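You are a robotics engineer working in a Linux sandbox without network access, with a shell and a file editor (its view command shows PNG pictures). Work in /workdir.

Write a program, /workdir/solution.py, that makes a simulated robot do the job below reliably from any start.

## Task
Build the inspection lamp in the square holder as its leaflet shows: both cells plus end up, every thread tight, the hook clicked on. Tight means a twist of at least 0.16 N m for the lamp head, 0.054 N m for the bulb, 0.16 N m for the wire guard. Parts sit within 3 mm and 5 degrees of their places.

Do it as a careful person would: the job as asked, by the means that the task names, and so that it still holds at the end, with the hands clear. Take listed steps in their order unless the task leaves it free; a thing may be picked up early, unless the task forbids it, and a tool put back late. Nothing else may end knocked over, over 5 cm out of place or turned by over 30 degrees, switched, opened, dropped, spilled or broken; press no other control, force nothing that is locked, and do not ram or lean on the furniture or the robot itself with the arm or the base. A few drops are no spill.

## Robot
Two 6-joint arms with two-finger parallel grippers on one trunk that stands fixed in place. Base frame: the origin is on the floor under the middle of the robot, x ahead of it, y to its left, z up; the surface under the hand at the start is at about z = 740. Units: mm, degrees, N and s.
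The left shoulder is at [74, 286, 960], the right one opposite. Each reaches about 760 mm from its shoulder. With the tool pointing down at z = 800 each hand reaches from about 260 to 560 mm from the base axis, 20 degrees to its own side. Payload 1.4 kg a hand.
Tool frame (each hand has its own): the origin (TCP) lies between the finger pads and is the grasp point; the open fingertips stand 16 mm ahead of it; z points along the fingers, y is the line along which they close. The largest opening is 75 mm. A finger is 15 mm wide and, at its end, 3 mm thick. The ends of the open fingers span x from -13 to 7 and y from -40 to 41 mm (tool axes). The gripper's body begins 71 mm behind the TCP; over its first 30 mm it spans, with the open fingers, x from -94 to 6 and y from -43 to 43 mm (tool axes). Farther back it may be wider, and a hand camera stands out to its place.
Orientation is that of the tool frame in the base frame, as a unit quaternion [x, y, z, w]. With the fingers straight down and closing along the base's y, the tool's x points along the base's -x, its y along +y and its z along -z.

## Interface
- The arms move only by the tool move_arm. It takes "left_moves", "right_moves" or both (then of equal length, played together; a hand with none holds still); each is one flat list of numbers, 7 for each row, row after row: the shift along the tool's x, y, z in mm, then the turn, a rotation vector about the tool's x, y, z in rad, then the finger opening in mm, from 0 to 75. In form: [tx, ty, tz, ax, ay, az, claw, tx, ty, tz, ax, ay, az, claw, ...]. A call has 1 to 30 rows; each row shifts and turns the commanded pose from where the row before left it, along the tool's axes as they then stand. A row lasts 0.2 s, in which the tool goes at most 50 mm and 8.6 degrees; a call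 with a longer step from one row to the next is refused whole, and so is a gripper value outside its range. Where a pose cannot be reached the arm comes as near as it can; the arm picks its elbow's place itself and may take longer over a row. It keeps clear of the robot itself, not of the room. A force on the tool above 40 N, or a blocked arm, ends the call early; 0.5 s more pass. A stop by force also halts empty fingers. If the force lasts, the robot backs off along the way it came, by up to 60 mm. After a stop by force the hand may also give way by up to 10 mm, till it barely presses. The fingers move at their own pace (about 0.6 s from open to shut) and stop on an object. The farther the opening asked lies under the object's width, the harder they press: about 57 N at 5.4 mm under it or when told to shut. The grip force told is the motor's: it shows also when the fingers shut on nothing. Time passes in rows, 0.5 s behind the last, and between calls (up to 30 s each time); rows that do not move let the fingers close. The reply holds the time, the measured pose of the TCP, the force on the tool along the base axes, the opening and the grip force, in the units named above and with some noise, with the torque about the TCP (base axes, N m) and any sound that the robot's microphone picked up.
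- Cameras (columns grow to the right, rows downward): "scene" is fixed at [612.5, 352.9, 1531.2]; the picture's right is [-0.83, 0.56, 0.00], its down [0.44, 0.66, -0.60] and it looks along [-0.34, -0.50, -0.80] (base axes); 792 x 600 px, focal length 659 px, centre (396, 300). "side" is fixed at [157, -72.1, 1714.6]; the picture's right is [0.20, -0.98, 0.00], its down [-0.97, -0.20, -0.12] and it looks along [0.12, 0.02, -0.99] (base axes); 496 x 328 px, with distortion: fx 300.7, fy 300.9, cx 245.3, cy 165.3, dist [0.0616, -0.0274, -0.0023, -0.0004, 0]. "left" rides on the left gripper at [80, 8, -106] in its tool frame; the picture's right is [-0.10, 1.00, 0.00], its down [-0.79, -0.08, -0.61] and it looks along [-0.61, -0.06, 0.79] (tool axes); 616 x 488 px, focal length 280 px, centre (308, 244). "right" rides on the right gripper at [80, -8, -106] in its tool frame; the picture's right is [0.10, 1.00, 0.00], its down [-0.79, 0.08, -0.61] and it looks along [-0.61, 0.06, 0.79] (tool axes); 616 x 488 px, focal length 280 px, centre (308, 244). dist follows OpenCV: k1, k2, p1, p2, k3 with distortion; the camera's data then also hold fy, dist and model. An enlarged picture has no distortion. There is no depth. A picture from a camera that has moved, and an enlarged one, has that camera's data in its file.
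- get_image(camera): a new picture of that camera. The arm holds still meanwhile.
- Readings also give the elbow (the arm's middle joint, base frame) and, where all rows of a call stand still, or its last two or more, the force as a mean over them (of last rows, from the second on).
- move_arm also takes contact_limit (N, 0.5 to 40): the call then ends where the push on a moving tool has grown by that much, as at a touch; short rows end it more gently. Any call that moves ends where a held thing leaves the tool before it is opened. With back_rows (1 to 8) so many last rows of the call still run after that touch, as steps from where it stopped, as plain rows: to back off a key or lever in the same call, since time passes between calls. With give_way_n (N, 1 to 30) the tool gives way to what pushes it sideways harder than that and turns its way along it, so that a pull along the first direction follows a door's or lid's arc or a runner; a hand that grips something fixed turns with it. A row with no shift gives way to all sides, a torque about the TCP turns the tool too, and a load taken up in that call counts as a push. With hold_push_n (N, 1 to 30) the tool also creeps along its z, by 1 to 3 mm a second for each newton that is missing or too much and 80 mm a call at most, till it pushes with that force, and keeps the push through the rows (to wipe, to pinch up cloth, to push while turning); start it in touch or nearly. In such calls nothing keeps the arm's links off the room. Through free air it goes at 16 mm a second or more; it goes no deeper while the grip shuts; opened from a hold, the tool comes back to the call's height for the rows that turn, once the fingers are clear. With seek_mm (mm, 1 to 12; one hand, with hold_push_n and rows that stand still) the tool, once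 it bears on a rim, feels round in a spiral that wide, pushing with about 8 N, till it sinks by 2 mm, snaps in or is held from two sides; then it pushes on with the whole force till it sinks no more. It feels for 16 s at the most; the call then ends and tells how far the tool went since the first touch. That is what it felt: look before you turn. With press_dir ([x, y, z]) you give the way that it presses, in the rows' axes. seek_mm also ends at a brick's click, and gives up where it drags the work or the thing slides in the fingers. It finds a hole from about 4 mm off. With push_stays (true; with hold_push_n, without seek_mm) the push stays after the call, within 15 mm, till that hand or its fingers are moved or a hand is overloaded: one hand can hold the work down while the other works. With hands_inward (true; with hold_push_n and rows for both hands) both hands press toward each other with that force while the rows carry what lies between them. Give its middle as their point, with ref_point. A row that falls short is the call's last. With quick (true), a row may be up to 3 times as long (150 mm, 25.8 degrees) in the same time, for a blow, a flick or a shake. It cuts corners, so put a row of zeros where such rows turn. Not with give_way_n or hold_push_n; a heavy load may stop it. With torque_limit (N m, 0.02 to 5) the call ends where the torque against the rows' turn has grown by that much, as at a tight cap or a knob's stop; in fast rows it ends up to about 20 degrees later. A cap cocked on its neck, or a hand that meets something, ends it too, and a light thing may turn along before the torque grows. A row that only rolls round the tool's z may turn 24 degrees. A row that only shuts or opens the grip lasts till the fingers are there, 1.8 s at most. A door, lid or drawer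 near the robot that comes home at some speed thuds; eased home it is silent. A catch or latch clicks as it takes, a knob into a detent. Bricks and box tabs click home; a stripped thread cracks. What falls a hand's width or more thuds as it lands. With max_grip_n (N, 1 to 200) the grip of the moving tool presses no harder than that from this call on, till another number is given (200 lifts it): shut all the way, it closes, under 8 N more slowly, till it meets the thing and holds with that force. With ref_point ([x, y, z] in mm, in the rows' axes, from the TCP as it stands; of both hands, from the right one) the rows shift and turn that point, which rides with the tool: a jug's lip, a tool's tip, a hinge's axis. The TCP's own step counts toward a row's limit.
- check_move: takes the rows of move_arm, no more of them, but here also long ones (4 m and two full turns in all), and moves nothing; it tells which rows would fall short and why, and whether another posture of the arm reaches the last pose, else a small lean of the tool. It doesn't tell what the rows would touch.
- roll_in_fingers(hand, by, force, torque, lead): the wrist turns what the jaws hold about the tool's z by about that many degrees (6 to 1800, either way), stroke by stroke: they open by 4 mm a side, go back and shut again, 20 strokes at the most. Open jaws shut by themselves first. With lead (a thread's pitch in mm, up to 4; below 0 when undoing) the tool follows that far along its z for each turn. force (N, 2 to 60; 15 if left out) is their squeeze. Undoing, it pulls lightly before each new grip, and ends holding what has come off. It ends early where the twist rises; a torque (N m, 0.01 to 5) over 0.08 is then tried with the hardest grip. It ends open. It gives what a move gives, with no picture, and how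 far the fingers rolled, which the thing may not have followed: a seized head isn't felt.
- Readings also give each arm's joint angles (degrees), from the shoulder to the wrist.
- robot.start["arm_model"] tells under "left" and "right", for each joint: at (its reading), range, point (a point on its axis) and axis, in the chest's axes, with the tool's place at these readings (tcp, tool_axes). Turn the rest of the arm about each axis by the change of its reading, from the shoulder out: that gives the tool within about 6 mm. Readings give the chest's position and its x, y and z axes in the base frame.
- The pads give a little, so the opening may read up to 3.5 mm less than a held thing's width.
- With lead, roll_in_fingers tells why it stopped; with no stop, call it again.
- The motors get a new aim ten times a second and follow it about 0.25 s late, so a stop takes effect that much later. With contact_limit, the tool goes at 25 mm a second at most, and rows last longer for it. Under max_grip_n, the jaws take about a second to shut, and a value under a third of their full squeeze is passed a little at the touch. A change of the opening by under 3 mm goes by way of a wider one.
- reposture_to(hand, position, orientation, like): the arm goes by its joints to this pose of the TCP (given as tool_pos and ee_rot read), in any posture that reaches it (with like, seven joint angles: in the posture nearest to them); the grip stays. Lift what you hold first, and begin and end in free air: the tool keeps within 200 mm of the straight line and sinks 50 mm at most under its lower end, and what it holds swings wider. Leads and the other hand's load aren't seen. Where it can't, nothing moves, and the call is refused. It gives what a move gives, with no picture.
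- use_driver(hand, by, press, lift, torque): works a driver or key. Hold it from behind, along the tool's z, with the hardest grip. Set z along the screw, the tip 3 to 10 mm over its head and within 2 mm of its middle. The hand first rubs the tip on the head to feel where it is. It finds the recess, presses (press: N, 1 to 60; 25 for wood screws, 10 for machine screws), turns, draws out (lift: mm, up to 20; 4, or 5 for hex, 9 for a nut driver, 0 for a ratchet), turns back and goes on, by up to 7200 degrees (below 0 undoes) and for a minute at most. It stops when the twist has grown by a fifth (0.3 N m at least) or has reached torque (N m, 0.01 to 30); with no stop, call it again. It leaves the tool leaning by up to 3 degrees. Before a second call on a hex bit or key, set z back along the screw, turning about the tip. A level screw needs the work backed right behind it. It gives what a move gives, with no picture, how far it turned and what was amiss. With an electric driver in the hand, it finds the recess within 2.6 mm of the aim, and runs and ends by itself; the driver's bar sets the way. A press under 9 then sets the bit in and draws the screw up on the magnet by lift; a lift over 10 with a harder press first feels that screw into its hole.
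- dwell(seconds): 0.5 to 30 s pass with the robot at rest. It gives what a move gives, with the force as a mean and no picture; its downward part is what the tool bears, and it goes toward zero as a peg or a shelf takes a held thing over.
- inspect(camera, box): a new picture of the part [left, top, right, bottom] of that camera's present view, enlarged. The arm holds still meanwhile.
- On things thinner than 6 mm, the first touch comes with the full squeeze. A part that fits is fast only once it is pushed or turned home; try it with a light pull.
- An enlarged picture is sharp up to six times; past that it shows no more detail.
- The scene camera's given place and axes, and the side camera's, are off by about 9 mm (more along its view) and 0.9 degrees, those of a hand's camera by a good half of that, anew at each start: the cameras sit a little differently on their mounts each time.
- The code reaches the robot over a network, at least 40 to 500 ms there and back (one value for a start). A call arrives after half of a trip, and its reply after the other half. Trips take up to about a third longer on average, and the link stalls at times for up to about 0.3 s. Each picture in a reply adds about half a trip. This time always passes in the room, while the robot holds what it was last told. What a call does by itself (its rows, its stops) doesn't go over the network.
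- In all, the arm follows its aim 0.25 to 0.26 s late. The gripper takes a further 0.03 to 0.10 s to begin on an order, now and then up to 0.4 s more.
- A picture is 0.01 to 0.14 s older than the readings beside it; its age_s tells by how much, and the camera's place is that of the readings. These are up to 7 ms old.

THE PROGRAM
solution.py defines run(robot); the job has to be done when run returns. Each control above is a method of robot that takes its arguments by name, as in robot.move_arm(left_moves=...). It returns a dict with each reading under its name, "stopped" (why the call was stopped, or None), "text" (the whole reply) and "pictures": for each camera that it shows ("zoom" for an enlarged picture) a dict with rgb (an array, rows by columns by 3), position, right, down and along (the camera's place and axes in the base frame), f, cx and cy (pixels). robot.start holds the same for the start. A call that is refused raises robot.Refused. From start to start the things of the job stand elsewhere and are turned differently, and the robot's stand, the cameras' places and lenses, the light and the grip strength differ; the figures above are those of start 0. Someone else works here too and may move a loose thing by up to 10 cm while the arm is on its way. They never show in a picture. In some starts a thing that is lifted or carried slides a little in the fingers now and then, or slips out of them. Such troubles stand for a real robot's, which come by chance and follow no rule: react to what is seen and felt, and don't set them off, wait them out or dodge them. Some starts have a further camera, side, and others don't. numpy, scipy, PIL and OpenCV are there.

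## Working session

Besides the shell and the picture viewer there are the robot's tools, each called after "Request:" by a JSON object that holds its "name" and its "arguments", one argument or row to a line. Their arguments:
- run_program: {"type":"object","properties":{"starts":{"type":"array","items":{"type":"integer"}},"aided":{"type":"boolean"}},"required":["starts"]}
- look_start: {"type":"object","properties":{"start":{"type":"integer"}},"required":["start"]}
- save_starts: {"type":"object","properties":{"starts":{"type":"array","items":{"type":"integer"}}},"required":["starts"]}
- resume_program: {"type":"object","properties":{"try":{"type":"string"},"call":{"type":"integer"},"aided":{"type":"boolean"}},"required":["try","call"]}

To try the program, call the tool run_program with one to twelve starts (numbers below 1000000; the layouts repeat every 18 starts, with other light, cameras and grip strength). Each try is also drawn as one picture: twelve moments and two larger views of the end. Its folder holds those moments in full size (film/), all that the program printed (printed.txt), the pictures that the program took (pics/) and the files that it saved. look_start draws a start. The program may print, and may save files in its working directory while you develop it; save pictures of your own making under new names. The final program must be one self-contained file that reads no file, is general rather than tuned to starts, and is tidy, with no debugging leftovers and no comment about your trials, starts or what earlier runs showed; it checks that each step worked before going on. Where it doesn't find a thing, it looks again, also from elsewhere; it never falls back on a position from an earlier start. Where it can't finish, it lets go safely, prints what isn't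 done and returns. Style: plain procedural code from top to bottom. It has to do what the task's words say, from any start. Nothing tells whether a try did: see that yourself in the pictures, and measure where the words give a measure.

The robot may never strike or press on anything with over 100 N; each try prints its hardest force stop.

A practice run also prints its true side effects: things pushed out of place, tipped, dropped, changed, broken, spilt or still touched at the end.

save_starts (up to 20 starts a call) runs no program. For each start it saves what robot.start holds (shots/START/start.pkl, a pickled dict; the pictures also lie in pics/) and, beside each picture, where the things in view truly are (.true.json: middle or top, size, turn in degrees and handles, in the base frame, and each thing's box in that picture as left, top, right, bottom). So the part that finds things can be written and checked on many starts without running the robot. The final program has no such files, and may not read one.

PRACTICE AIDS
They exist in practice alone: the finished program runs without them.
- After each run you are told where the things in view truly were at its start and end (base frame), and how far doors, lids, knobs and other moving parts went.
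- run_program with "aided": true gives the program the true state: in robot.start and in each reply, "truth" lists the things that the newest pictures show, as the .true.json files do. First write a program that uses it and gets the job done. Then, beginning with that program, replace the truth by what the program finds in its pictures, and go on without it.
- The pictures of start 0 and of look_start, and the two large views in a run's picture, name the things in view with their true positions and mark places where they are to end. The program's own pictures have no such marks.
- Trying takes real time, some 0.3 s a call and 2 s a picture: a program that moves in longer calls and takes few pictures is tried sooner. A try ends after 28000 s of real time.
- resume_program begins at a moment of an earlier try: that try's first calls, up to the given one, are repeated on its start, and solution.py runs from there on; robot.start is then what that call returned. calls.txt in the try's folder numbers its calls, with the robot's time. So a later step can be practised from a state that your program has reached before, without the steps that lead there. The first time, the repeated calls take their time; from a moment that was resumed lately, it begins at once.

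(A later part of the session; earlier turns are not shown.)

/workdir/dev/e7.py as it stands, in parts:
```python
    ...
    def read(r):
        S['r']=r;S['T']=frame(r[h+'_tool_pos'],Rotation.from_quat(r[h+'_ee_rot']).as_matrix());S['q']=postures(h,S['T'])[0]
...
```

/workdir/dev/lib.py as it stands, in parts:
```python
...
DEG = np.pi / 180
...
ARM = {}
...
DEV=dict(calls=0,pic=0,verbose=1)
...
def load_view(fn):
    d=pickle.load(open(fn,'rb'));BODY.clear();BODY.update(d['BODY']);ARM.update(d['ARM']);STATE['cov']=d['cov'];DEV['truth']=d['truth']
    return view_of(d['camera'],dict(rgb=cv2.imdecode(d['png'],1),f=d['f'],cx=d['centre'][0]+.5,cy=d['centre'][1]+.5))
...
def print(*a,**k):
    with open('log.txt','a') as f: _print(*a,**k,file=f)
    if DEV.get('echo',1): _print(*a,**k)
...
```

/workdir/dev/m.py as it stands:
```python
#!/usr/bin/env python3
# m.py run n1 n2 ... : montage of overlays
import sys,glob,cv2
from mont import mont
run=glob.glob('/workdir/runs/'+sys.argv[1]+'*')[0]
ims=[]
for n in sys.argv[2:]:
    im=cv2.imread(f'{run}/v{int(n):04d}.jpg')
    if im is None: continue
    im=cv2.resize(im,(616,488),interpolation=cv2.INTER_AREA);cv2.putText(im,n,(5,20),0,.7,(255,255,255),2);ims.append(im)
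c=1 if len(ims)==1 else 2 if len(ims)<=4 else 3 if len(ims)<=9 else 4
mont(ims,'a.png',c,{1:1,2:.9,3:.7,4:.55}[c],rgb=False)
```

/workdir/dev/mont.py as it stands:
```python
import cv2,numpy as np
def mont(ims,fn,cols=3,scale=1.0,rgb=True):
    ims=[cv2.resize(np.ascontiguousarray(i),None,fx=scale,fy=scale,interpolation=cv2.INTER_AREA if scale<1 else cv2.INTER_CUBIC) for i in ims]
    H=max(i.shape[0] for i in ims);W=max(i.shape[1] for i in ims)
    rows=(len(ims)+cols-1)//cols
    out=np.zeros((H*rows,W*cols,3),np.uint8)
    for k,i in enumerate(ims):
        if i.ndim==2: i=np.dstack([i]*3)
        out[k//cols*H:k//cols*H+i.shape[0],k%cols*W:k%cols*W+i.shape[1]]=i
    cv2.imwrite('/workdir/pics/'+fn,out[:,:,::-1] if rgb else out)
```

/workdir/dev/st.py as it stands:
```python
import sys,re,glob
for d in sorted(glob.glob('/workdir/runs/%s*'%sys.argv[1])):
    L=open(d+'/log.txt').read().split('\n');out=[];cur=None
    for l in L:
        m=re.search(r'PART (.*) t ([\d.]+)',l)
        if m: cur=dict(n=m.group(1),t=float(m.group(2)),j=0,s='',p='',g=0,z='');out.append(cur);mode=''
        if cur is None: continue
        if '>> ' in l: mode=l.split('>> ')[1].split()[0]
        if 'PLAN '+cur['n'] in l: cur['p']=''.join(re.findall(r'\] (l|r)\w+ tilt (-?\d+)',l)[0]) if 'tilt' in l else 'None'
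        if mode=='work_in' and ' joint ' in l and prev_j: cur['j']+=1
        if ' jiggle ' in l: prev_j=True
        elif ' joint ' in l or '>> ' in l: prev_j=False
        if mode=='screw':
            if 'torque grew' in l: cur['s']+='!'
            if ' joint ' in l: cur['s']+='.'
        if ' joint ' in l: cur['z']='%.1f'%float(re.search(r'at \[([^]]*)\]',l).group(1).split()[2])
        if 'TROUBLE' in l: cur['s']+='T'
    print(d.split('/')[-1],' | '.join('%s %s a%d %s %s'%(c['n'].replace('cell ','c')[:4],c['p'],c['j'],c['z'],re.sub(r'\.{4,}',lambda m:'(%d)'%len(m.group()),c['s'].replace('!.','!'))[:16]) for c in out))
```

```bash
cd /workdir/dev; python3 st.py 025 | sed 's/025_start//; s/ a1 / /g'; grep -v "see scene\|see left\|see right" ../runs/025_start108/log.txt | cut -c1-170 | head -60
```

```text
100 hand r25 5.2  | c1 r25 80.8  | c2 l25 57.2  | head l25 100.4 (9)!! | refl l25 a2 22.0  | bulb l25 22.4 (9)!! | glob l50 22.1  | guar r35 a0 54.9 T | guar l35 22.1 (9)!! | hook l30 79.6 
101 hand r25 5.1  | c1 r25 77.5  | c2 r25 57.0  | head r45 100.6 (9)!! | refl r15 22.2  | bulb r25 22.6 (9)!! | glob r25 22.3  | guar r35 22.1 (9)!! | hook r35 79.5 
102 hand r30 5.2  | c1 r25 76.7  | c2 l25 57.1  | head l25 100.2 (9)!! | refl l35 21.6  | bulb l25 22.4 (9)!! | glob l40 22.0  | guar r35 22.1 (9)!! | hook r30 79.6 
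103 hand r25 5.1  | c1 r30 80.4  | c2 r40 57.2  | head r25 100.7 (9)!! | refl r30 21.9  | bulb r30 22.6 (9)!! | glob r25 a2 22.1  | guar r35 22.1 (9)!! | hook r30 79.5 
104 hand l30 5.2  | c1 l25 79.6  | c2 l25 57.3  | head l10 100.2 (9)!! | refl l25 21.8  | bulb l25 22.4 (9)!! | glob l40 a2 22.1  | guar l40 22.1 (9)!! | hook l25 79.7 
105 hand r25 5.1  | c1 l30 80.0  | c2 l25 57.0  | head l25 100.4 (9)!! | refl l25 22.0  | bulb l30 22.4 (9)!! | glob l45 22.0  | guar r35 22.0 (9)!! | hook r25 79.8 
106 hand r30 5.2  | c1 r40 78.6  | c2 r25 57.1  | head l25 100.3 (9)!! | refl l25 21.9  | bulb l25 22.4 (9)!! | glob l25 22.4  | guar r35 22.1 (9)!! | hook r30 79.6 
107 hand r25 5.2  | c1 r40 79.5  | c2 l25 a0  TTTTTTTTTTT
108 
109 hand r25 5.1  | c1 l25 79.6  | c2 l25 56.9  | head l30 100.5 (9)!! | refl r10 22.0  | bulb r45 22.7 (9)!! | glob r25 22.1  | guar r35 22.0 (9)!! | hook r40 79.4 
110 hand r30 a0  T | hand r25 a11 5.1  | c1 r30 a0  T | c1 l25 81.2  | c2 l45 57.3  | head r25 100.3 (9)!! | refl l25 21.8  | bulb l25 22.4 (9)!! | glob l25 22.2  | guar r35 22.1 (9)!! | hook r25 79.5 
111 hand r40 5.2  | c1 r40 81.7  | c2 r40 57.4  | head l25 100.3 (9)!! | refl r40 21.9  | bulb l25 22.4 (9)!! | glob l25 22.2  | guar l35 22.1 (9)!! | hook l25 79.6 
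[1] >> park ['left'] t None
[3] >> park ['right'] t 5.5
[4] viewpoint scene None True t 9.5 cpu 0
[11] FOUND holder camera scene [372. -61. 740.] | 
[12] FOUND stand camera scene [ 267. -151.  740.] | 
[13] FOUND guard camera scene [453.  16. 740.] | guard[445.0, 16.0] z740.0 t0 y-174.0
[14] FOUND cell 1 camera scene [291. 187. 740.] | cell[286.0, 190.0] z740.0 t0 y165.0 cell[242.0, -40.0] z740.0 t0 y84.0
[15] FOUND cell 2 camera scene [246. -44. 740.] | cell[286.0, 190.0] z740.0 t0 y165.0 cell[242.0, -40.0] z740.0 t0 y84.0
[16] FOUND hook camera scene [ 241. -267.  740.] | hook[237.0, -263.0] z740.0 t0 y57.0
[17] FOUND reflector camera scene [ 452. -194.  740.] | reflector[446.0, -193.0] z740.0 t0 y178.0
[19] viewpoint left (300, 140, 970, 0, 8) True t 26.3 cpu 10
[26] FOUND handle camera left [420. 107. 740.] | handle[419.0, 104.0] z740.0 t0 y10.0
[27] FOUND head camera left [ 363. -185.  740.] | head[357.0, -187.0] z740.0 t0 y163.0
[29] viewpoint left (440, 110, 950, -10, 22) True t 33.9 cpu 13
[36] >> park ['left'] t 33.9
[38] viewpoint right (300, 140, 970, 0, 8) True t 45.6 cpu 15
[46] viewpoint right (440, 110, 950, -10, 22) True t 51.8 cpu 17
[54] viewpoint right (310, 170, 990, -85, 12) True t 59.4 cpu 19
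[62] viewpoint right (450, 270, 980, -70, 15) True t 65.6 cpu 21
[69] FOUND globe camera right [ 238. -199.  740.] | globe[230.0, -199.0] z740.0 t0 y-81.0
[70] viewpoint right (320, 60, 1030, 20, 15) False t 65.6 cpu 24
[70] >> park ['right'] t 65.6
[72] viewpoint left (310, 170, 990, -85, 12) True t 80.9 cpu 24
[80] viewpoint left (450, 270, 980, -70, 15) True t 86.9 cpu 26
[88] viewpoint left (320, 60, 1030, 20, 15) True t 95.3 cpu 28
[95] >> park ['left'] t 95.3
[96] viewpoint scene None True t 103.5 cpu 30
[104] viewpoint left (300, 140, 970, 0, 8) True t 112.2 cpu 33
[112] viewpoint left (440, 110, 950, -10, 22) True t 118.0 cpu 35
[119] >> park ['left'] t 118.0
[121] viewpoint right (300, 140, 970, 0, 8) True t 130.3 cpu 37
[129] viewpoint right (440, 110, 950, -10, 22) True t 136.5 cpu 39
[137] viewpoint right (310, 170, 990, -85, 12) True t 143.6 cpu 41
[145] viewpoint right (450, 270, 980, -70, 15) True t 150.0 cpu 43
[152] FOUND globe camera right [ 239. -197.  740.] | globe[230.0, -199.0] z740.0 t0 y-81.0
[153] viewpoint right (320, 60, 1030, 20, 15) False t 150.0 cpu 45
[153] >> park ['right'] t 150.0
[155] viewpoint left (310, 170, 990, -85, 12) True t 164.8 cpu 45
[163] viewpoint left (450, 270, 980, -70, 15) True t 171.2 cpu 48
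[171] viewpoint left (320, 60, 1030, 20, 15) True t 179.7 cpu 50
[178] TROUBLE not found: bulb, globe | globe[230.0, -199.0] z740.0 t0 y-81.0 bulb[369.0, -62.0] z745.0 t0 y43.0
The lamp is not finished; not found: bulb, globe.
[178] >> park ['left'] t 179.7
```

View /workdir/runs/025_start108/film.png

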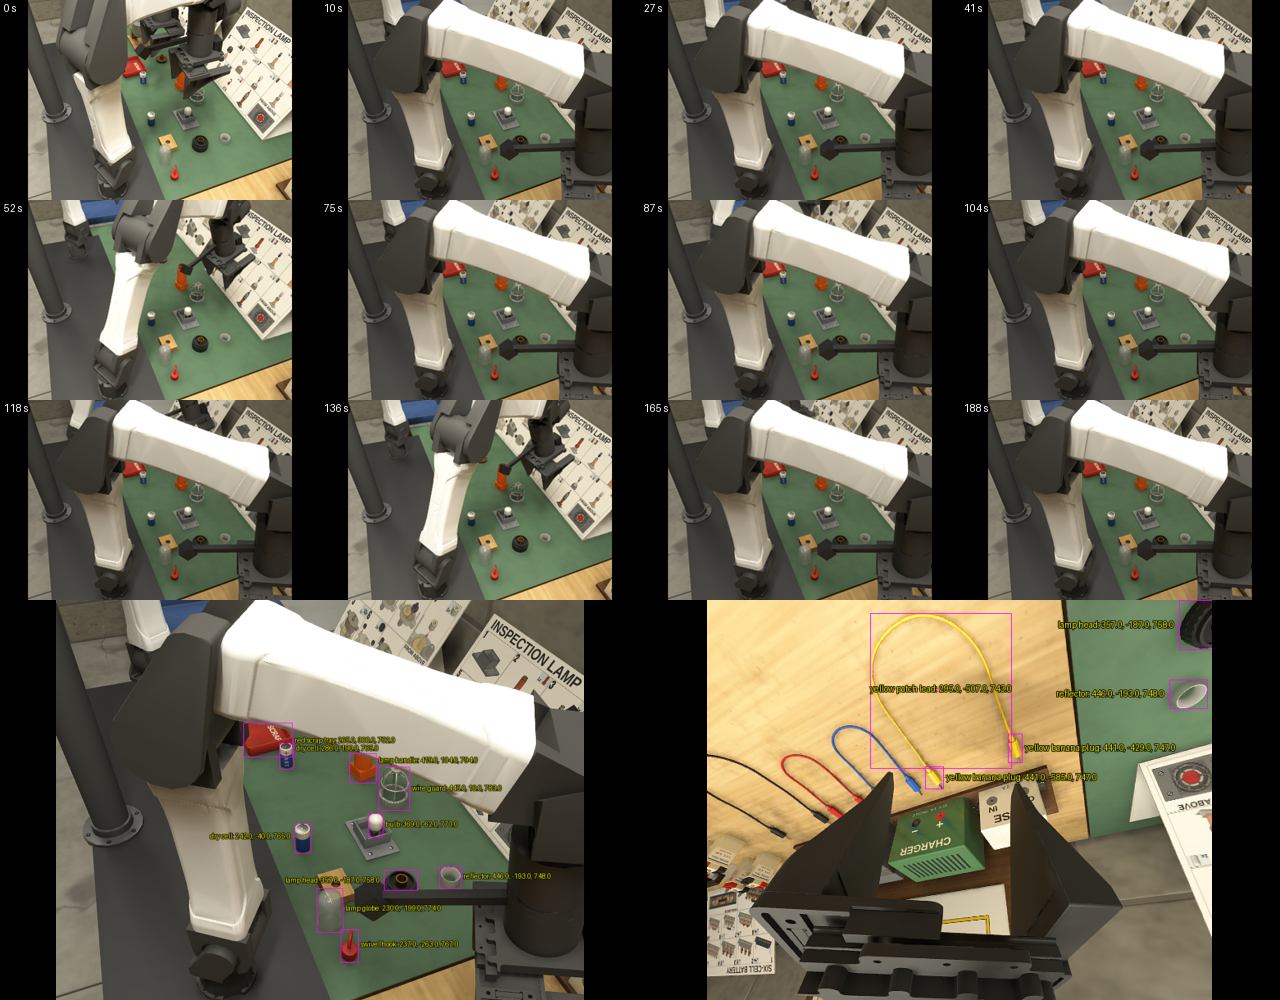

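```bash
cd /workdir/dev; grep -n "globe" ../runs/025_start108/log.txt | cut -c1-150 | head; python3 m.py 025_start108 70 153 63 39; ls ../runs/025_start108/s00[0-7]*.pkl | tr '\n' ' ' | sed 's#../runs/025_start108/##g'; cat t29.py | head -40
```

```text
83:[69] FOUND globe camera right [ 238. -199.  740.] | globe[230.0, -199.0] z740.0 t0 y-81.0
84:[70]    see right globe 0.48 moved [ 0.5 -0.6  0.6 -0.1 -0.1 -0. ]
189:[152] FOUND globe camera right [ 239. -197.  740.] | globe[230.0, -199.0] z740.0 t0 y-81.0
190:[153]    see right globe 0.46 moved [ 0.4 -0.4  0.5 -0.1 -0.1  0. ]
223:[178] TROUBLE not found: bulb, globe | globe[230.0, -199.0] z740.0 t0 y-81.0 bulb[369.0, -62.0] z745.0 t0 y43.0
224:The lamp is not finished; not found: bulb, globe.
s0001.pkl s0003.pkl s0005.pkl s0006.pkl s0007.pkl s0008.pkl s0009.pkl s0010.pkl s0011.pkl s0012.pkl s0013.pkl s0014.pkl s0015.pkl s0016.pkl s0017.pkl s0018.pkl s0020.pkl s0021.pkl s0022.pkl s0023.pkl s0024.pkl s0025.pkl s0026.pkl s0027.pkl s0028.pkl s0030.pkl s0031.pkl s0032.pkl s0033.pkl s0034.pkl s0035.pkl s0036.pkl s0039.pkl s0040.pkl s0041.pkl s0042.pkl s0043.pkl s0044.pkl s0045.pkl s0047.pkl s0048.pkl s0049.pkl s0050.pkl s0051.pkl s0052.pkl s0053.pkl s0055.pkl s0056.pkl s0057.pkl s0058.pkl s0059.pkl s0060.pkl s0061.pkl s0063.pkl s0064.pkl s0065.pkl s0066.pkl s0067.pkl s0068.pkl s0069.pkl s0070.pkl s0073.pkl s0074.pkl s0075.pkl s0076.pkl s0077.pkl s0078.pkl s0079.pkl from lib import *
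import re,glob
W=sys.stdout.write
def looks(kind,runs='022'):
    out=[]
    for d in sorted(glob.glob(f'/workdir/runs/{runs}*')):
        L=open(d+'/log.txt').read().split('\n');j=False
        for l in L:
            if ' jiggle ' in l: j=True
            m=re.match(r'\[(\d+)\]    see (left|right) %s ([\d.]+)'%kind,l)
            if m and float(m[3])>.5: out.append((d,int(m[1]),j))
            if ' joint ' in l or '>> ' in l: j=False
    return out
if __name__=='__main__':
  ims=[]
  for d,n,j in looks('globe'):
    v=load_view(f'{d}/s{n:04d}.pkl')
    if BODY['globe']['parent']!='table': continue
    T,_,C=relation(v['camera'],'globe')
    if np.linalg.norm(T[:3,3])>200 or v['f']<500: continue
    f=fit_body(v,'globe')
    if f['share']<.6: continue
    T=f['pose'];uv=project(v,carry(T,outline(SHAPE['globe'],T,1)[:,:3]));lo=np.maximum(uv.min(0)-12,0).astype(int);hi=(uv.max(0)+12).astype(int)
    im=v['rgb'][lo[1]:hi[1],lo[0]:hi[0]];k=520/im.shape[0];im=cv2.resize(im,None,fx=k,fy=k,interpolation=cv2.INTER_CUBIC).astype(np.float32)
    im=np.clip(im+3*(im-cv2.GaussianBlur(im,(0,0),10)),0,255).astype(np.uint8)
    for u,w in ((uv-lo+.5)*k)[::4]: cv2.circle(im,(int(u),int(w)),1,(255,0,255),-1)
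    if not ims or ims[-1][0]!=d: ims.append((d,np.pad(im[:520,:400],((0,0),(0,max(0,400-im.shape[1])),(0,0)))))
  a=[i for _,i in ims][:6];cv2.imwrite('/workdir/pics/a.png',np.vstack([np.hstack(a[:3]),np.hstack(a[3:6])])[:,:,::-1])
```

View /workdir/pics/a.png

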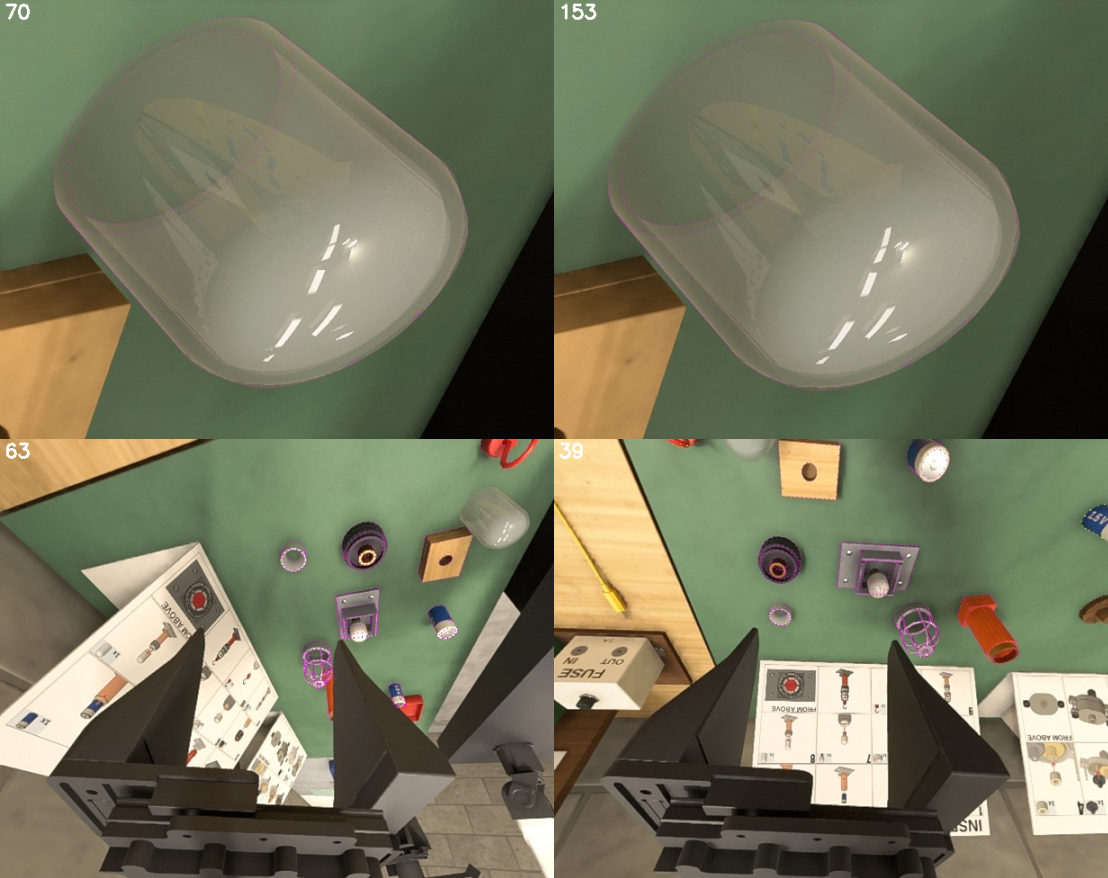

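```bash
cd /workdir/dev; export OMP_NUM_THREADS=1 OPENBLAS_NUM_THREADS=1; cat > t30.py <<'EOF'
import re,glob,numpy as np
for kind in ('globe','reflector','bulb','guard','hook','cell 1','head','handle'):
  print(kind)
  for d in sorted(glob.glob('/workdir/runs/02[3-5]*')):
    L=open(d+'/log.txt').read().split('\n');act=False;v=[]
    for l in L:
        if 'PART ' in l: act=('PART '+kind) in l
        m=re.match(r'\[(\d+)\]    see (left|right) %s ([\d.]+)'%kind,l)
        if m and act: v.append(float(m[3]))
    if v and (kind=='globe' or min(v)<.55): print('  ',d[-12:],len(v),np.percentile(v,[0,25,50,100]).round(2))
EOF
python3 t30.py
```

```text
globe
   /023_start57 11 [0.54 0.81 0.87 0.91]
   /023_start58 74 [0.52 0.82 0.84 0.9 ]
   /023_start59 29 [0.62 0.77 0.8  0.86]
   /023_start61 22 [0.59 0.85 0.9  0.91]
   /023_start62 15 [0.61 0.76 0.81 0.88]
   /023_start63 63 [0.1  0.79 0.81 0.87]
   /023_start65 14 [0.71 0.81 0.85 0.91]
   /023_start66 10 [0.72 0.84 0.85 0.88]
   /023_start67 22 [0.8  0.83 0.85 0.89]
   /023_start68 14 [0.65 0.82 0.86 0.9 ]
   /023_start69 29 [0.53 0.78 0.8  0.88]
   /024_start73 8 [0.02 0.53 0.72 0.91]
   /024_start76 6 [0.54 0.74 0.76 0.87]
   /024_start77 8 [0.67 0.71 0.83 0.87]
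   /024_start81 8 [0.69 0.79 0.8  0.93]
   /024_start82 7 [0.58 0.66 0.67 0.89]
   /024_start87 7 [0.55 0.72 0.75 0.81]
   025_start100 14 [0.71 0.76 0.82 0.91]
   025_start101 9 [0.7  0.79 0.82 0.87]
   025_start102 12 [0.69 0.84 0.86 0.87]
   025_start103 11 [0.83 0.84 0.85 0.91]
   025_start104 12 [0.64 0.72 0.8  0.91]
   025_start105 10 [0.55 0.77 0.84 0.87]
   025_start106 10 [0.57 0.82 0.84 0.91]
   025_start109 10 [0.66 0.74 0.86 0.9 ]
   025_start110 10 [0.58 0.79 0.86 0.9 ]
   025_start111 10 [0.55 0.83 0.86 0.92]
reflector
   /023_start63 11 [0.54 0.61 0.7  0.88]
bulb
guard
   025_start100 33 [0.44 0.69 0.79 0.83]
hook
cell 1
   /023_start57 12 [0.   0.66 0.69 0.84]
   /023_start58 14 [0.32 0.7  0.75 0.78]
   /023_start59 11 [0.42 0.68 0.72 0.87]
   /023_start60 13 [0.4  0.63 0.64 0.72]
   /023_start61 11 [0.01 0.68 0.71 0.85]
   /023_start62 12 [0.42 0.74 0.75 0.87]
   /023_start63 10 [0.4  0.74 0.77 0.89]
   /023_start65 10 [0.42 0.76 0.77 0.81]
   /023_start66 10 [0.41 0.74 0.77 0.88]
   /023_start67 10 [0.19 0.79 0.8  0.85]
   /023_start68 9 [0.44 0.74 0.78 0.86]
   /023_start69 14 [0.05 0.71 0.73 0.8 ]
   /024_start73 11 [0.27 0.72 0.74 0.87]
   /024_start76 13 [0.28 0.72 0.76 0.85]
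   /024_start77 10 [0.19 0.63 0.66 0.83]
   /024_start81 10 [0.23 0.74 0.76 0.87]
   /024_start82 12 [0.29 0.71 0.72 0.87]
   /024_start87 13 [0.27 0.73 0.74 0.84]
   025_start100 10 [0.25 0.72 0.75 0.83]
   025_start101 10 [0.27 0.74 0.74 0.88]
   025_start102 10 [0.26 0.74 0.76 0.82]
   025_start103 11 [0.18 0.7  0.77 0.81]
   025_start104 11 [0.25 0.72 0.76 0.87]
   025_start105 11 [0.25 0.72 0.74 0.85]
   025_start106 12 [0.3  0.77 0.77 0.82]
   025_start107 11 [0.26 0.72 0.78 0.82]
   025_start109 10 [0.28 0.74 0.77 0.85]
   025_start110 13 [0.03 0.73 0.74 0.87]
   025_start111 11 [0.34 0.7  0.72 0.79]
head
   /024_start82 37 [0.18 0.8  0.82 0.87]
   /024_start87 22 [0.28 0.81 0.84 0.87]
handle
```

```bash
cd /workdir/dev; grep -n -B14 -A8 "TROUBLE" ../runs/025_start100/log.txt | cut -c1-200; grep -n "joint.* handle \|jiggle.* handle\|TROUBLE" ../runs/025_start110/log.txt | cut -c1-210 | head -50
```

```text
476-[342] joint right guard [0.46 0.7 ] at [  1.4   -6.63 112.46] tilt [-0.1  0.1] sd [0.35 0.53 0.46] | guard[461.0, -18.0] z932.0 t0 y18.0
477-[344]    see right guard 0.46 moved [ 0.  -0.  -0.  -0.   0.  -0.1]
478-[344]    see right head 0.72 moved [ 0.2  0.5  0.   0.1 -0.   0. ]
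479-[344]    see right handle 0.00 moved [ 0.  0.  0.  0. -0.  0.]
480-[344] joint right guard [0.46 0.72] at [  0.22  -2.16 100.66] tilt [0.2 0.5] sd [0.24 0.4  0.36] | guard[462.0, -14.0] z920.0 t0 y18.0
481-[346]    see right guard 0.48 moved [-0. -0.  0. -0.  0. -0.]
482-[346]    see right head 0.71 moved [ 0.7 -0.5 -0.  -0.  -0.1 -0.1]
483-[346]    see right handle 0.00 moved [-0.  0.  0.  0. -0.  0.]
484-[346] joint right guard [0.48 0.71] at [-0.54 -0.79 98.84] tilt [0.  0.6] sd [0.21 0.34 0.31] | guard[462.0, -12.0] z918.0 t0 y18.0
485-[346] >> work_in ['guard'] t 726.1
486-[349]    see right guard 0.50 moved [-3.3 -1.1  2.3 -1.2  2.7 -0.1]
487-[349]    see right head 0.39 moved [-0. -0.  0.  0.  0.  0.]
488-[349]    see right handle 0.00 moved [ 0.  0.  0. -0. -0. -0.]
489-[349] joint right guard [0.5  0.39] at [ 2.75  6.07 54.93] tilt [-0.2 -0.1] sd [2.05 1.91 2.05] | guard[470.0, -6.0] z873.0 t2 y19.0
490:[349] TROUBLE the guard is not seen over its place | guard[470.0, -6.0] z873.0 t2 y19.0
491-guard: the guard is not seen over its place
492-[349] >> empty_hand ['right'] t 732.7
493-[350] gripped 52.8 21.8
494-[351] >> set_down ['right', 'guard'] t 738.8
495-[353]    see right guard 0.46 moved [-0.4 -0.  -0.  -0.1  0.6  0.2]
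496-[353]    see right stand 0.95 moved [-1.3 -1.5 -1.4 -0.1  0.2  0.1]
497-[355] jiggle r 0 guard at [  66.54 -160.27  -84.59] tilt [-5. -4.] sd [ [-4.7, -1.1, 14.6]
498-[358]    see right guard 0.49 moved [ 8.1 -0.   3.9  0.5 -1.   0.4]
158:[117] TROUBLE the right arm stopped: stopped in row 7 (right hand): the held thing left the tool; the commanded pose is now the measured one | 
199:[143] joint right handle [0.7  0.84] at [-2.43  4.42 52.64] tilt [ 0.3 -0.3] sd [0.22 0.11 0.29] | handle[363.0, -56.0] z792.0 t0 y135.0
202:[145] joint right handle [0.68 0.74] at [-2.52 -1.49 37.64] tilt [0.4 0.3] sd [0.18 0.08 0.24] | handle[363.0, -61.0] z777.0 t0 y134.0
206:[148] joint right handle [0.69 0.7 ] at [-1.48 -1.41 30.88] tilt [0.3 0.2] sd [0.17 0.07 0.23] | handle[364.0, -61.0] z770.0 t0 y134.0
209:[150] joint right handle [0.69 0.74] at [ 0.24 -0.67 32.41] tilt [0.1 0.1] sd [0.16 0.07 0.21] | handle[366.0, -60.0] z771.0 t0 y134.0
210:[151] jiggle r 0.3 handle at [ 1.33  0.   29.53] tilt [-0.3 -0.1] sd [1.26 [-0.2, 0.6, 2.8]
213:[152] joint right handle [0.69 0.71] at [ 0.88  0.04 29.9 ] tilt [-0.3 -0.1] sd [0.19 0.09 0.23] | handle[366.0, -60.0] z769.0 t1 y135.0
216:[155] joint right handle [0.69 0.75] at [-0.47 -0.14 32.66] tilt [0.  0.1] sd [0.17 0.07 0.22] | handle[365.0, -60.0] z772.0 t0 y135.0
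217:[156] jiggle r 0.44999999999999996 handle at [ 0.14 -0.17 30.02] tilt [-0.3 -0.3] sd [1.36 [2.6, 1.7, 4.5]
220:[157] joint right handle [0.7  0.71] at [-0.23  0.3  30.07] tilt [-0.2 -0.3] sd [0.19 0.09 0.23] | handle[365.0, -60.0] z769.0 t1 y135.0
223:[160] joint right handle [0.68 0.72] at [-0.51 -0.55 32.72] tilt [0.1 0.1] sd [0.17 0.07 0.23] | handle[365.0, -60.0] z772.0 t0 y134.0
224:[161] jiggle r 0.6 handle at [ 2.2   2.25 29.33] tilt [-0.5 -0.3] sd [1.3  [-0.3, -0.7, 1.5]
227:[162] joint right handle [0.71 0.77] at [ 2.22  1.66 29.66] tilt [-0.4 -0.3] sd [0.18 0.09 0.22] | handle[367.0, -59.0] z768.0 t1 y135.0
230:[165] joint right handle [0.7  0.74] at [-0.7   0.1  33.36] tilt [ 0.1 -0.1] sd [0.17 0.07 0.23] | handle[365.0, -60.0] z772.0 t0 y134.0
231:[166] jiggle r 0.75 handle at [ 0.13 -0.81 29.81] tilt [-0.3 -0.1] sd [1.3  [0.3, -0.6, 2.7]
234:[167] joint right handle [0.69 0.7 ] at [ 0.18 -0.67 29.94] tilt [-0.3 -0.1] sd [0.19 0.09 0.23] | handle[365.0, -61.0] z769.0 t1 y135.0
237:[170] joint right handle [0.68 0.75] at [-0.09 -0.31 33.71] tilt [-0.   0.1] sd [0.17 0.07 0.22] | handle[365.0, -60.0] z773.0 t0 y134.0
238:[171] jiggle r 0.8999999999999999 handle at [ 1.4   0.35 29.91] tilt [-0.3 -0.2] sd [1.29 [-0.2, 0.1, 3.2]
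241:[172] joint right handle [0.7  0.73] at [ 1.17  0.2  30.09] tilt [-0.2 -0.2] sd [0.19 0.09 0.22] | handle[367.0, -60.0] z769.0 t1 y134.0
244:[175] joint right handle [0.69 0.74] at [-0.1  -0.1  32.46] tilt [0. 0.] sd [0.17 0.07 0.22] | handle[365.0, -60.0] z771.0 t0 y135.0
245:[176] jiggle r 1.05 handle at [ 0.66  0.85 29.42] tilt [-0.1 -0.1] sd [1.16 [0.2, 0.4, 4.0]
248:[177] joint right handle [0.7  0.73] at [ 0.47  1.11 29.72] tilt [-0.  -0.2] sd [0.18 0.09 0.22] | handle[366.0, -59.0] z769.0 t1 y135.0
251:[180] joint right handle [0.71 0.73] at [-0.23  0.42 31.37] tilt [ 0. -0.] sd [0.17 0.07 0.22] | handle[365.0, -59.0] z770.0 t0 y135.0
252:[181] jiggle r 1.2 handle at [ 1.66  2.05 29.54] tilt [-0.2 -0.3] sd [1.01 [0.2, 0.4, 2.1]
255:[182] joint right handle [0.7  0.76] at [ 1.98  1.85 29.71] tilt [-0.3 -0.2] sd [0.18 0.09 0.22] | handle[367.0, -58.0] z768.0 t1 y135.0
258:[185] joint right handle [0.69 0.77] at [ 0.36  0.02 33.78] tilt [-0.   0.1] sd [0.17 0.07 0.23] | handle[366.0, -60.0] z773.0 t0 y135.0
259:[186] jiggle r 1.2 handle at [-0.2  -0.55 29.85] tilt [-0.1 -0.1] sd [1.29 [-0.8, -1.1, 1.9]
262:[187] joint right handle [0.69 0.69] at [-0.77  0.22 29.98] tilt [ 0.  -0.2] sd [0.18 0.09 0.23] | handle[365.0, -60.0] z769.0 t1 y135.0
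265:[190] joint right handle [0.7  0.72] at [-1.06  0.28 33.28] tilt [-0.1 -0.1] sd [0.17 0.07 0.23] | handle[364.0, -60.0] z772.0 t1 y134.0
268:[192] joint right handle [0.69 0.73] at [-0.28 -0.97 32.7 ] tilt [0.2 0.2] sd [0.17 0.07 0.22] | handle[365.0, -61.0] z772.0 t0 y134.0
271:[194] joint right handle [0.69 0.76] at [ 0.59  0.02 32.92] tilt [-0.1 -0. ] sd [0.16 0.06 0.21] | handle[366.0, -60.0] z772.0 t1 y134.0
272:[195] jiggle r 1.2 handle at [ 0.83  1.99 29.38] tilt [-0.3 -0.3] sd [1.24 [-0.7, -0.4, 2.4]
275:[196] joint right handle [0.71 0.72] at [ 1.02  1.43 29.68] tilt [-0.3 -0.2] sd [0.18 0.09 0.22] | handle[366.0, -59.0] z769.0 t1 y135.0
278:[199] joint right handle [0.71 0.74] at [ 0.05  0.79 32.9 ] tilt [-0.  -0.1] sd [0.17 0.07 0.22] | handle[365.0, -59.0] z772.0 t0 y134.0
279:[200] jiggle r 1.2 handle at [-0.34  0.62 30.  ] tilt [-0.4 -0. ] sd [1.28 [-0.4, -2.2, 1.5]
282:[201] joint right handle [0.7  0.71] at [ 0.01  0.22 30.05] tilt [-0.4 -0. ] sd [0.18 0.09 0.22] | handle[365.0, -60.0] z769.0 t1 y134.0
285:[204] joint right handle [0.71 0.73] at [-1.55  0.25 33.12] tilt [0.3 0.1] sd [0.17 0.07 0.22] | handle[364.0, -60.0] z772.0 t0 y135.0
288:[206] joint right handle [0.7  0.77] at [ 1.28  0.18 32.24] tilt [-0.4  0. ] sd [0.16 0.07 0.21] | handle[366.0, -60.0] z771.0 t1 y135.0
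291:[208] joint right handle [0.71 0.73] at [-1.3   0.03 33.35] tilt [ 0.2 -0. ] sd [0.16 0.06 0.21] | handle[364.0, -60.0] z772.0 t0 y135.0
294:[210] joint right handle [0.82 0.84] at [ 2.2   0.92 29.62] tilt [-0.9 -0.1] sd [0.16 0.08 0.21] | handle[366.0, -59.0] z768.0 t1 y133.0
297:[212] joint right handle [0.83 0.74] at [ 0.76 -0.84 32.28] tilt [-0.3  0.4] sd [0.12 0.13 0.25] | handle[365.0, -61.0] z771.0 t1 y-180.0
298:[213] jiggle r 1.2 handle at [ 1.77 -0.16 24.76] tilt [0.  0.1] sd [1.48 1 [0.1, 0.6, -0.6]
299:[214] jiggle r 1.2 handle at [ 0.08  0.36 18.87] tilt [-0.1  0.1] sd [1.78 [-1.1, -1.1, -1.5]
300:[215] jiggle r 0.3 handle at [0.47 0.71 5.14] tilt [-0.  -0.2] sd [2.01 1. [0.1, 0.7, 2.2]
303:[216] joint right handle [0.82 0.76] at [0.78 0.02 5.48] tilt [-0.2 -0. ] sd [0.14 0.16 0.22] | handle[365.0, -60.0] z745.0 t0 y-180.0
307:[219] joint right handle [0.79 0.75] at [0.84 0.21 5.1 ] tilt [ 0.  -0.1] sd [0.12 0.13 0.16] | handle[365.0, -60.0] z745.0 t0 y-180.0
314:[221] TROUBLE the cell 1 is not where it was | cell[317.0, 183.0] z740.0 t0 y-121.0 cell[448.0, -244.0] z740.0 t0 y-72.0
```

```bash
cd /workdir/dev; grep -n "guard" ../runs/025_start100/log.txt | sed -n '1,60p' | cut -c1-150 | grep -v "see scene" | head -36; python3 m.py 025_start100 336 340 346 349; grep -n "handle" ../runs/025_start110/log.txt | awk -F: '$1>150 && $1<200' | cut -c1-150
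```

```text
12:[14] FOUND guard camera scene [ 527. -188.  740.] | guard[532.0, -189.0] z740.0 t0 y-6.0
24:[20]    see left guard 0.71 moved [-0.   0.7  1.2 -0.  -0.1  0.1]
41:[32]    see left guard 0.72 moved [ 0.3  0.1  0.5 -0.1 -0.1  0.1]
54:[35]    see right guard 0.69 moved [-0.3 -0.3  1.  -0.1 -0.  -0. ]
66:[37]    see right guard 0.74 moved [-0.1 -0.2  0.2  0.   0.1  0.1]
82:[37] PLAN guard [ 526. -185.  740.] -> [458.  -6. 867.] right tilt 35 pick 13 put 36 swing 96..-23 cpu 18
461:[328] PART guard t 684.3
463:[328] PLAN guard [ 529. -184.  740.] -> [460.  -5. 867.] right tilt 35 pick 13 put 36 swing 96..-23 cpu 57
464:[328] >> pick_up ['guard'] t 684.3
466:[331]    see right guard 0.81 moved [-1.6  0.7 -1.6 -0.5  0.1 -0.1]
467:[333]    see right guard 0.82 moved [ 0.5 -0.7  0.1  0.1  0.1 -0.2]
468:[335]    see right guard 0.83 moved [ 0.2 -0.9  0.1 -0.1 -0.  -0.2]
469:[337]    see right guard 0.83 moved [ 0.4 -0.4  0.3  0.  -0.  -0.1]
471:[340]    see right guard 0.44 moved [ 0.1 -0.2  1.5 -0.5 -0.5  2.2]
472:[340] >> bring ['guard'] t 712.2
473:[342]    see right guard 0.46 moved [-0.7 -0.3  0.9  0.3 -0.6 -0.2]
476:[342] joint right guard [0.46 0.7 ] at [  1.4   -6.63 112.46] tilt [-0.1  0.1] sd [0.35 0.53 0.46] | guard[461.0, -18.0] z932.0 t0 y18.0
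477:[344]    see right guard 0.46 moved [ 0.  -0.  -0.  -0.   0.  -0.1]
480:[344] joint right guard [0.46 0.72] at [  0.22  -2.16 100.66] tilt [0.2 0.5] sd [0.24 0.4  0.36] | guard[462.0, -14.0] z920.0 t0 y18.0
481:[346]    see right guard 0.48 moved [-0. -0.  0. -0.  0. -0.]
484:[346] joint right guard [0.48 0.71] at [-0.54 -0.79 98.84] tilt [0.  0.6] sd [0.21 0.34 0.31] | guard[462.0, -12.0] z918.0 t0 y18.0
485:[346] >> work_in ['guard'] t 726.1
486:[349]    see right guard 0.50 moved [-3.3 -1.1  2.3 -1.2  2.7 -0.1]
489:[349] joint right guard [0.5  0.39] at [ 2.75  6.07 54.93] tilt [-0.2 -0.1] sd [2.05 1.91 2.05] | guard[470.0, -6.0] z873.0 t2 y19.0
490:[349] TROUBLE the guard is not seen over its place | guard[470.0, -6.0] z873.0 t2 y19.0
491:guard: the guard is not seen over its place
494:[351] >> set_down ['right', 'guard'] t 738.8
495:[353]    see right guard 0.46 moved [-0.4 -0.  -0.  -0.1  0.6  0.2]
497:[355] jiggle r 0 guard at [  66.54 -160.27  -84.59] tilt [-5. -4.] sd [ [-4.7, -1.1, 14.6]
498:[358]    see right guard 0.49 moved [ 8.1 -0.   3.9  0.5 -1.   0.4]
499:[358] >> find_again ['guard'] t 758.4
512:[366] FOUND guard camera scene [ 453. -179.  740.] | guard[456.0, -184.0] z740.0 t0 y0.0
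514:[367] PART guard t 763.7
516:[367] PLAN guard [ 453. -179.  740.] -> [460.  -5. 866.] left tilt 35 pick -60 put -37 swing 22..-97 cpu 69
517:[367] >> pick_up ['guard'] t 763.7
518:[370]    see left guard 0.80 moved [-1.9  0.   1.8 -0.1  0.1 -0.2]
151:[109]    see right handle 0.79 moved [ 1.9 -3.8  2.7 -0.4 -0.4 -0.2]
152:[111]    see right handle 0.77 moved [ 0.5 -0.8  0.2  0.  -0.1 -0. ]
153:[113]    see right handle 0.78 moved [ 1.6  0.3  0.6 -0.1 -0.1  0.1]
155:[116]    see right handle 0.76 moved [-1.7  0.  -0.   0.3  0.3 -0.2]
156:[116] >> bring ['handle'] t 201.8
159:handle: the right arm stopped: stopped in row 7 (right hand): the held thing left the tool; the commanded pose is now the measured one
162:[120] >> find_again ['handle'] t 209.0
175:[128] FOUND handle camera scene [495.  69. 740.] | handle[492.0, 53.0] z740.0 t0 y169.0
176:[129]    see scene handle 0.82 moved [ 0.  -0.  -0.1  0.  -0.1  0.1]
177:[129] PART handle t 215.2
179:[129] PLAN handle [495.  70. 740.] -> [371. -48. 745.] right tilt 25 pick 30 put 39 swing 39..39 cpu 41
188:[129] PLAN handle [495.  70. 740.] -> [371. -48. 745.] right tilt 25 pick 30 put 39 swing 39..39 cpu 45
189:[129] >> pick_up ['handle'] t 215.2
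190:[131]    see right handle 0.79 moved [-0.8  1.7 -0.9  0.3  0.1  0.2]
191:[133]    see right handle 0.81 moved [ 0.  -1.9  0.7 -0.1 -0.1 -0.2]
192:[135]    see right handle 0.78 moved [ 0.4  0.4  0.1 -0.   0.   0.1]
193:[137]    see right handle 0.79 moved [ 0.1  0.1  0.1  0.1 -0.1 -0. ]
195:[140]    see right handle 0.69 moved [ -2.2   2.7 -11.3  -0.6  -0.2  42.3]
196:[140] >> bring ['handle'] t 244.9
197:[143]    see right handle 0.70 moved [-0.1 -0.5 -0.2 -0.1  0.1  0.4]
199:[143] joint right handle [0.7  0.84] at [-2.43  4.42 52.64] tilt [ 0.3 -0.3] sd [0.22 0.11 0.29] | handle[363.0, -56.0] z792.0 t0 y135.0[ WARN:0@0.007] global loadsave.cpp:275 findDecoder imread_('/workdir/runs/025_start100/v0336.jpg'): can't open/read file: check file path/integrity
```

View /workdir/pics/a.png

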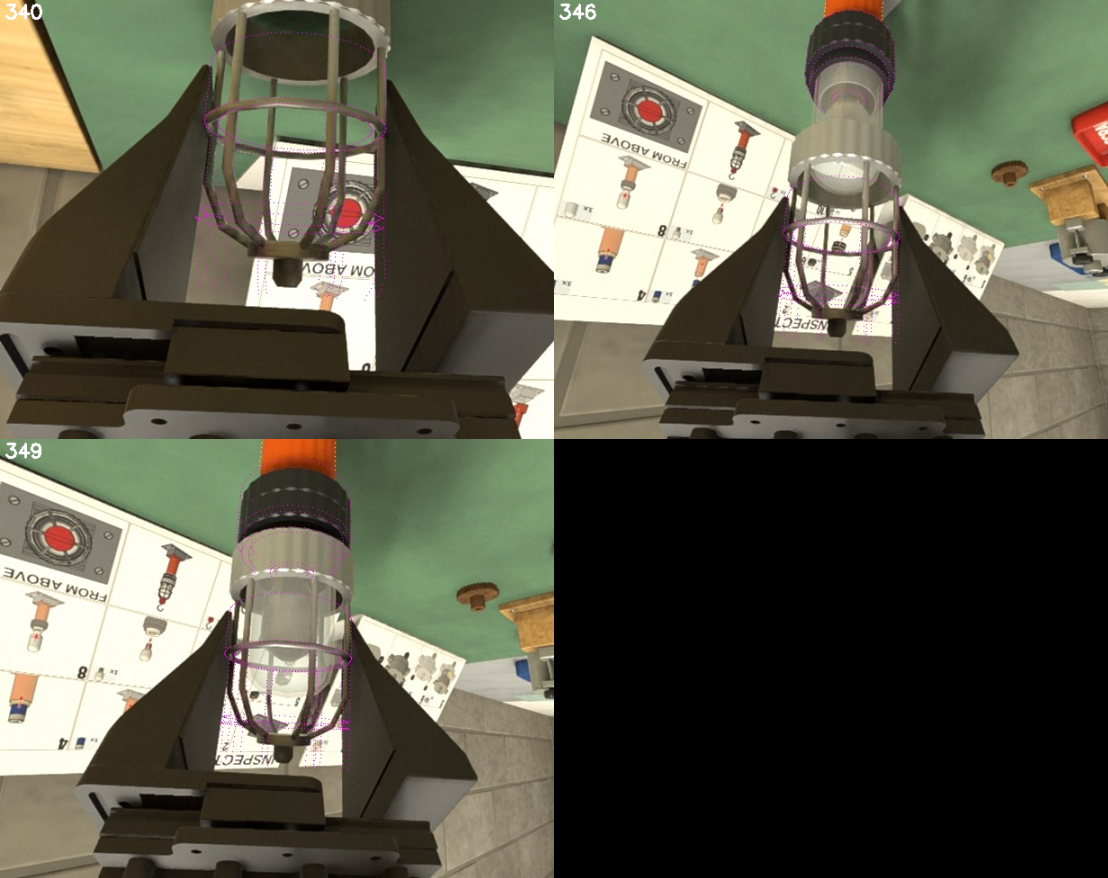

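```bash
cd /workdir/dev; export OMP_NUM_THREADS=1 OPENBLAS_NUM_THREADS=1; grep -n -B8 -A6 "left the tool" ../runs/025_start107/log.txt | cut -c1-180 | head -24; python3 - <<'EOF'
from lib import *
import glob
fs=sorted(glob.glob('/workdir/runs/025_start107/s0*.pkl'))
v=load_view(fs[150])
print(fs[150]); 
for t in DEV['truth']:
    if 'cell' in t['name']: sys.stdout.write(str(t)+'\n')
sys.stdout.write(str(ARM['left']['range']/DEG)+'\n')
EOF
```

```text
174-[123] >> pick_up ['cell 2'] t 224.3
175-[123] >> park ['right'] t 224.3
176-[126]    see left cell 2 0.84 moved [-1.7 -3.1  0.5  0.2  0.  -0.5]
177-[128]    see left cell 2 0.73 moved [-0.3 -0.1  0.4  0.   0.   0. ]
178-[130]    see left cell 2 0.71 moved [-0.2  0.9  0.   0.1  0.1  0.1]
179-[131] gripped 25.0 18.8
180-[133]    see left cell 2 0.72 moved [-0.1 -0.8 -0.  -0.   0.  -0. ]
181-[133] >> bring ['cell 2'] t 249.5
182:[134]   text: stopped in row 9 (left hand): the held thing left the tool; the commanded pose is now the measured one
183:[134] TROUBLE the left arm stopped: stopped in row 9 (left hand): the held thing left the tool; the commanded pose is now the measured one | 
184:cell 2: the left arm stopped: stopped in row 9 (left hand): the held thing left the tool; the commanded pose is now the measured one
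185-[134] >> empty_hand ['left'] t 252.7
186-[135] gripped 0.0 25.5
187-[137] >> find_again ['cell 2'] t 258.4
188-[137] >> park ['left'] t 258.4
189-[138] viewpoint scene None True t 263.8 cpu 34
190-[139]    see scene holder 0.70 moved [-0.  0. -0. -0.  0.  0.]
{'name': 'dry cell', 'centre': [530.0, 137.0, 753.0], 'size': [26.0, 26.0, 50.0], 'yaw': -33.0, 'tilt': 90, 'foot_top_z': [737.0, 769.0]}
{'name': 'dry cell', 'centre': [466.0, -60.0, 778.0], 'size': [26.0, 26.0, 50.0], 'yaw': -171.0, 'tilt': 0, 'foot_top_z': [753.0, 803.0]}
[[-148.  173.]
 [ -88.  118.]
 [   2.  175.]
 [ -88.   88.]
 [   2.  178.]
 [-118.  118.]]
```

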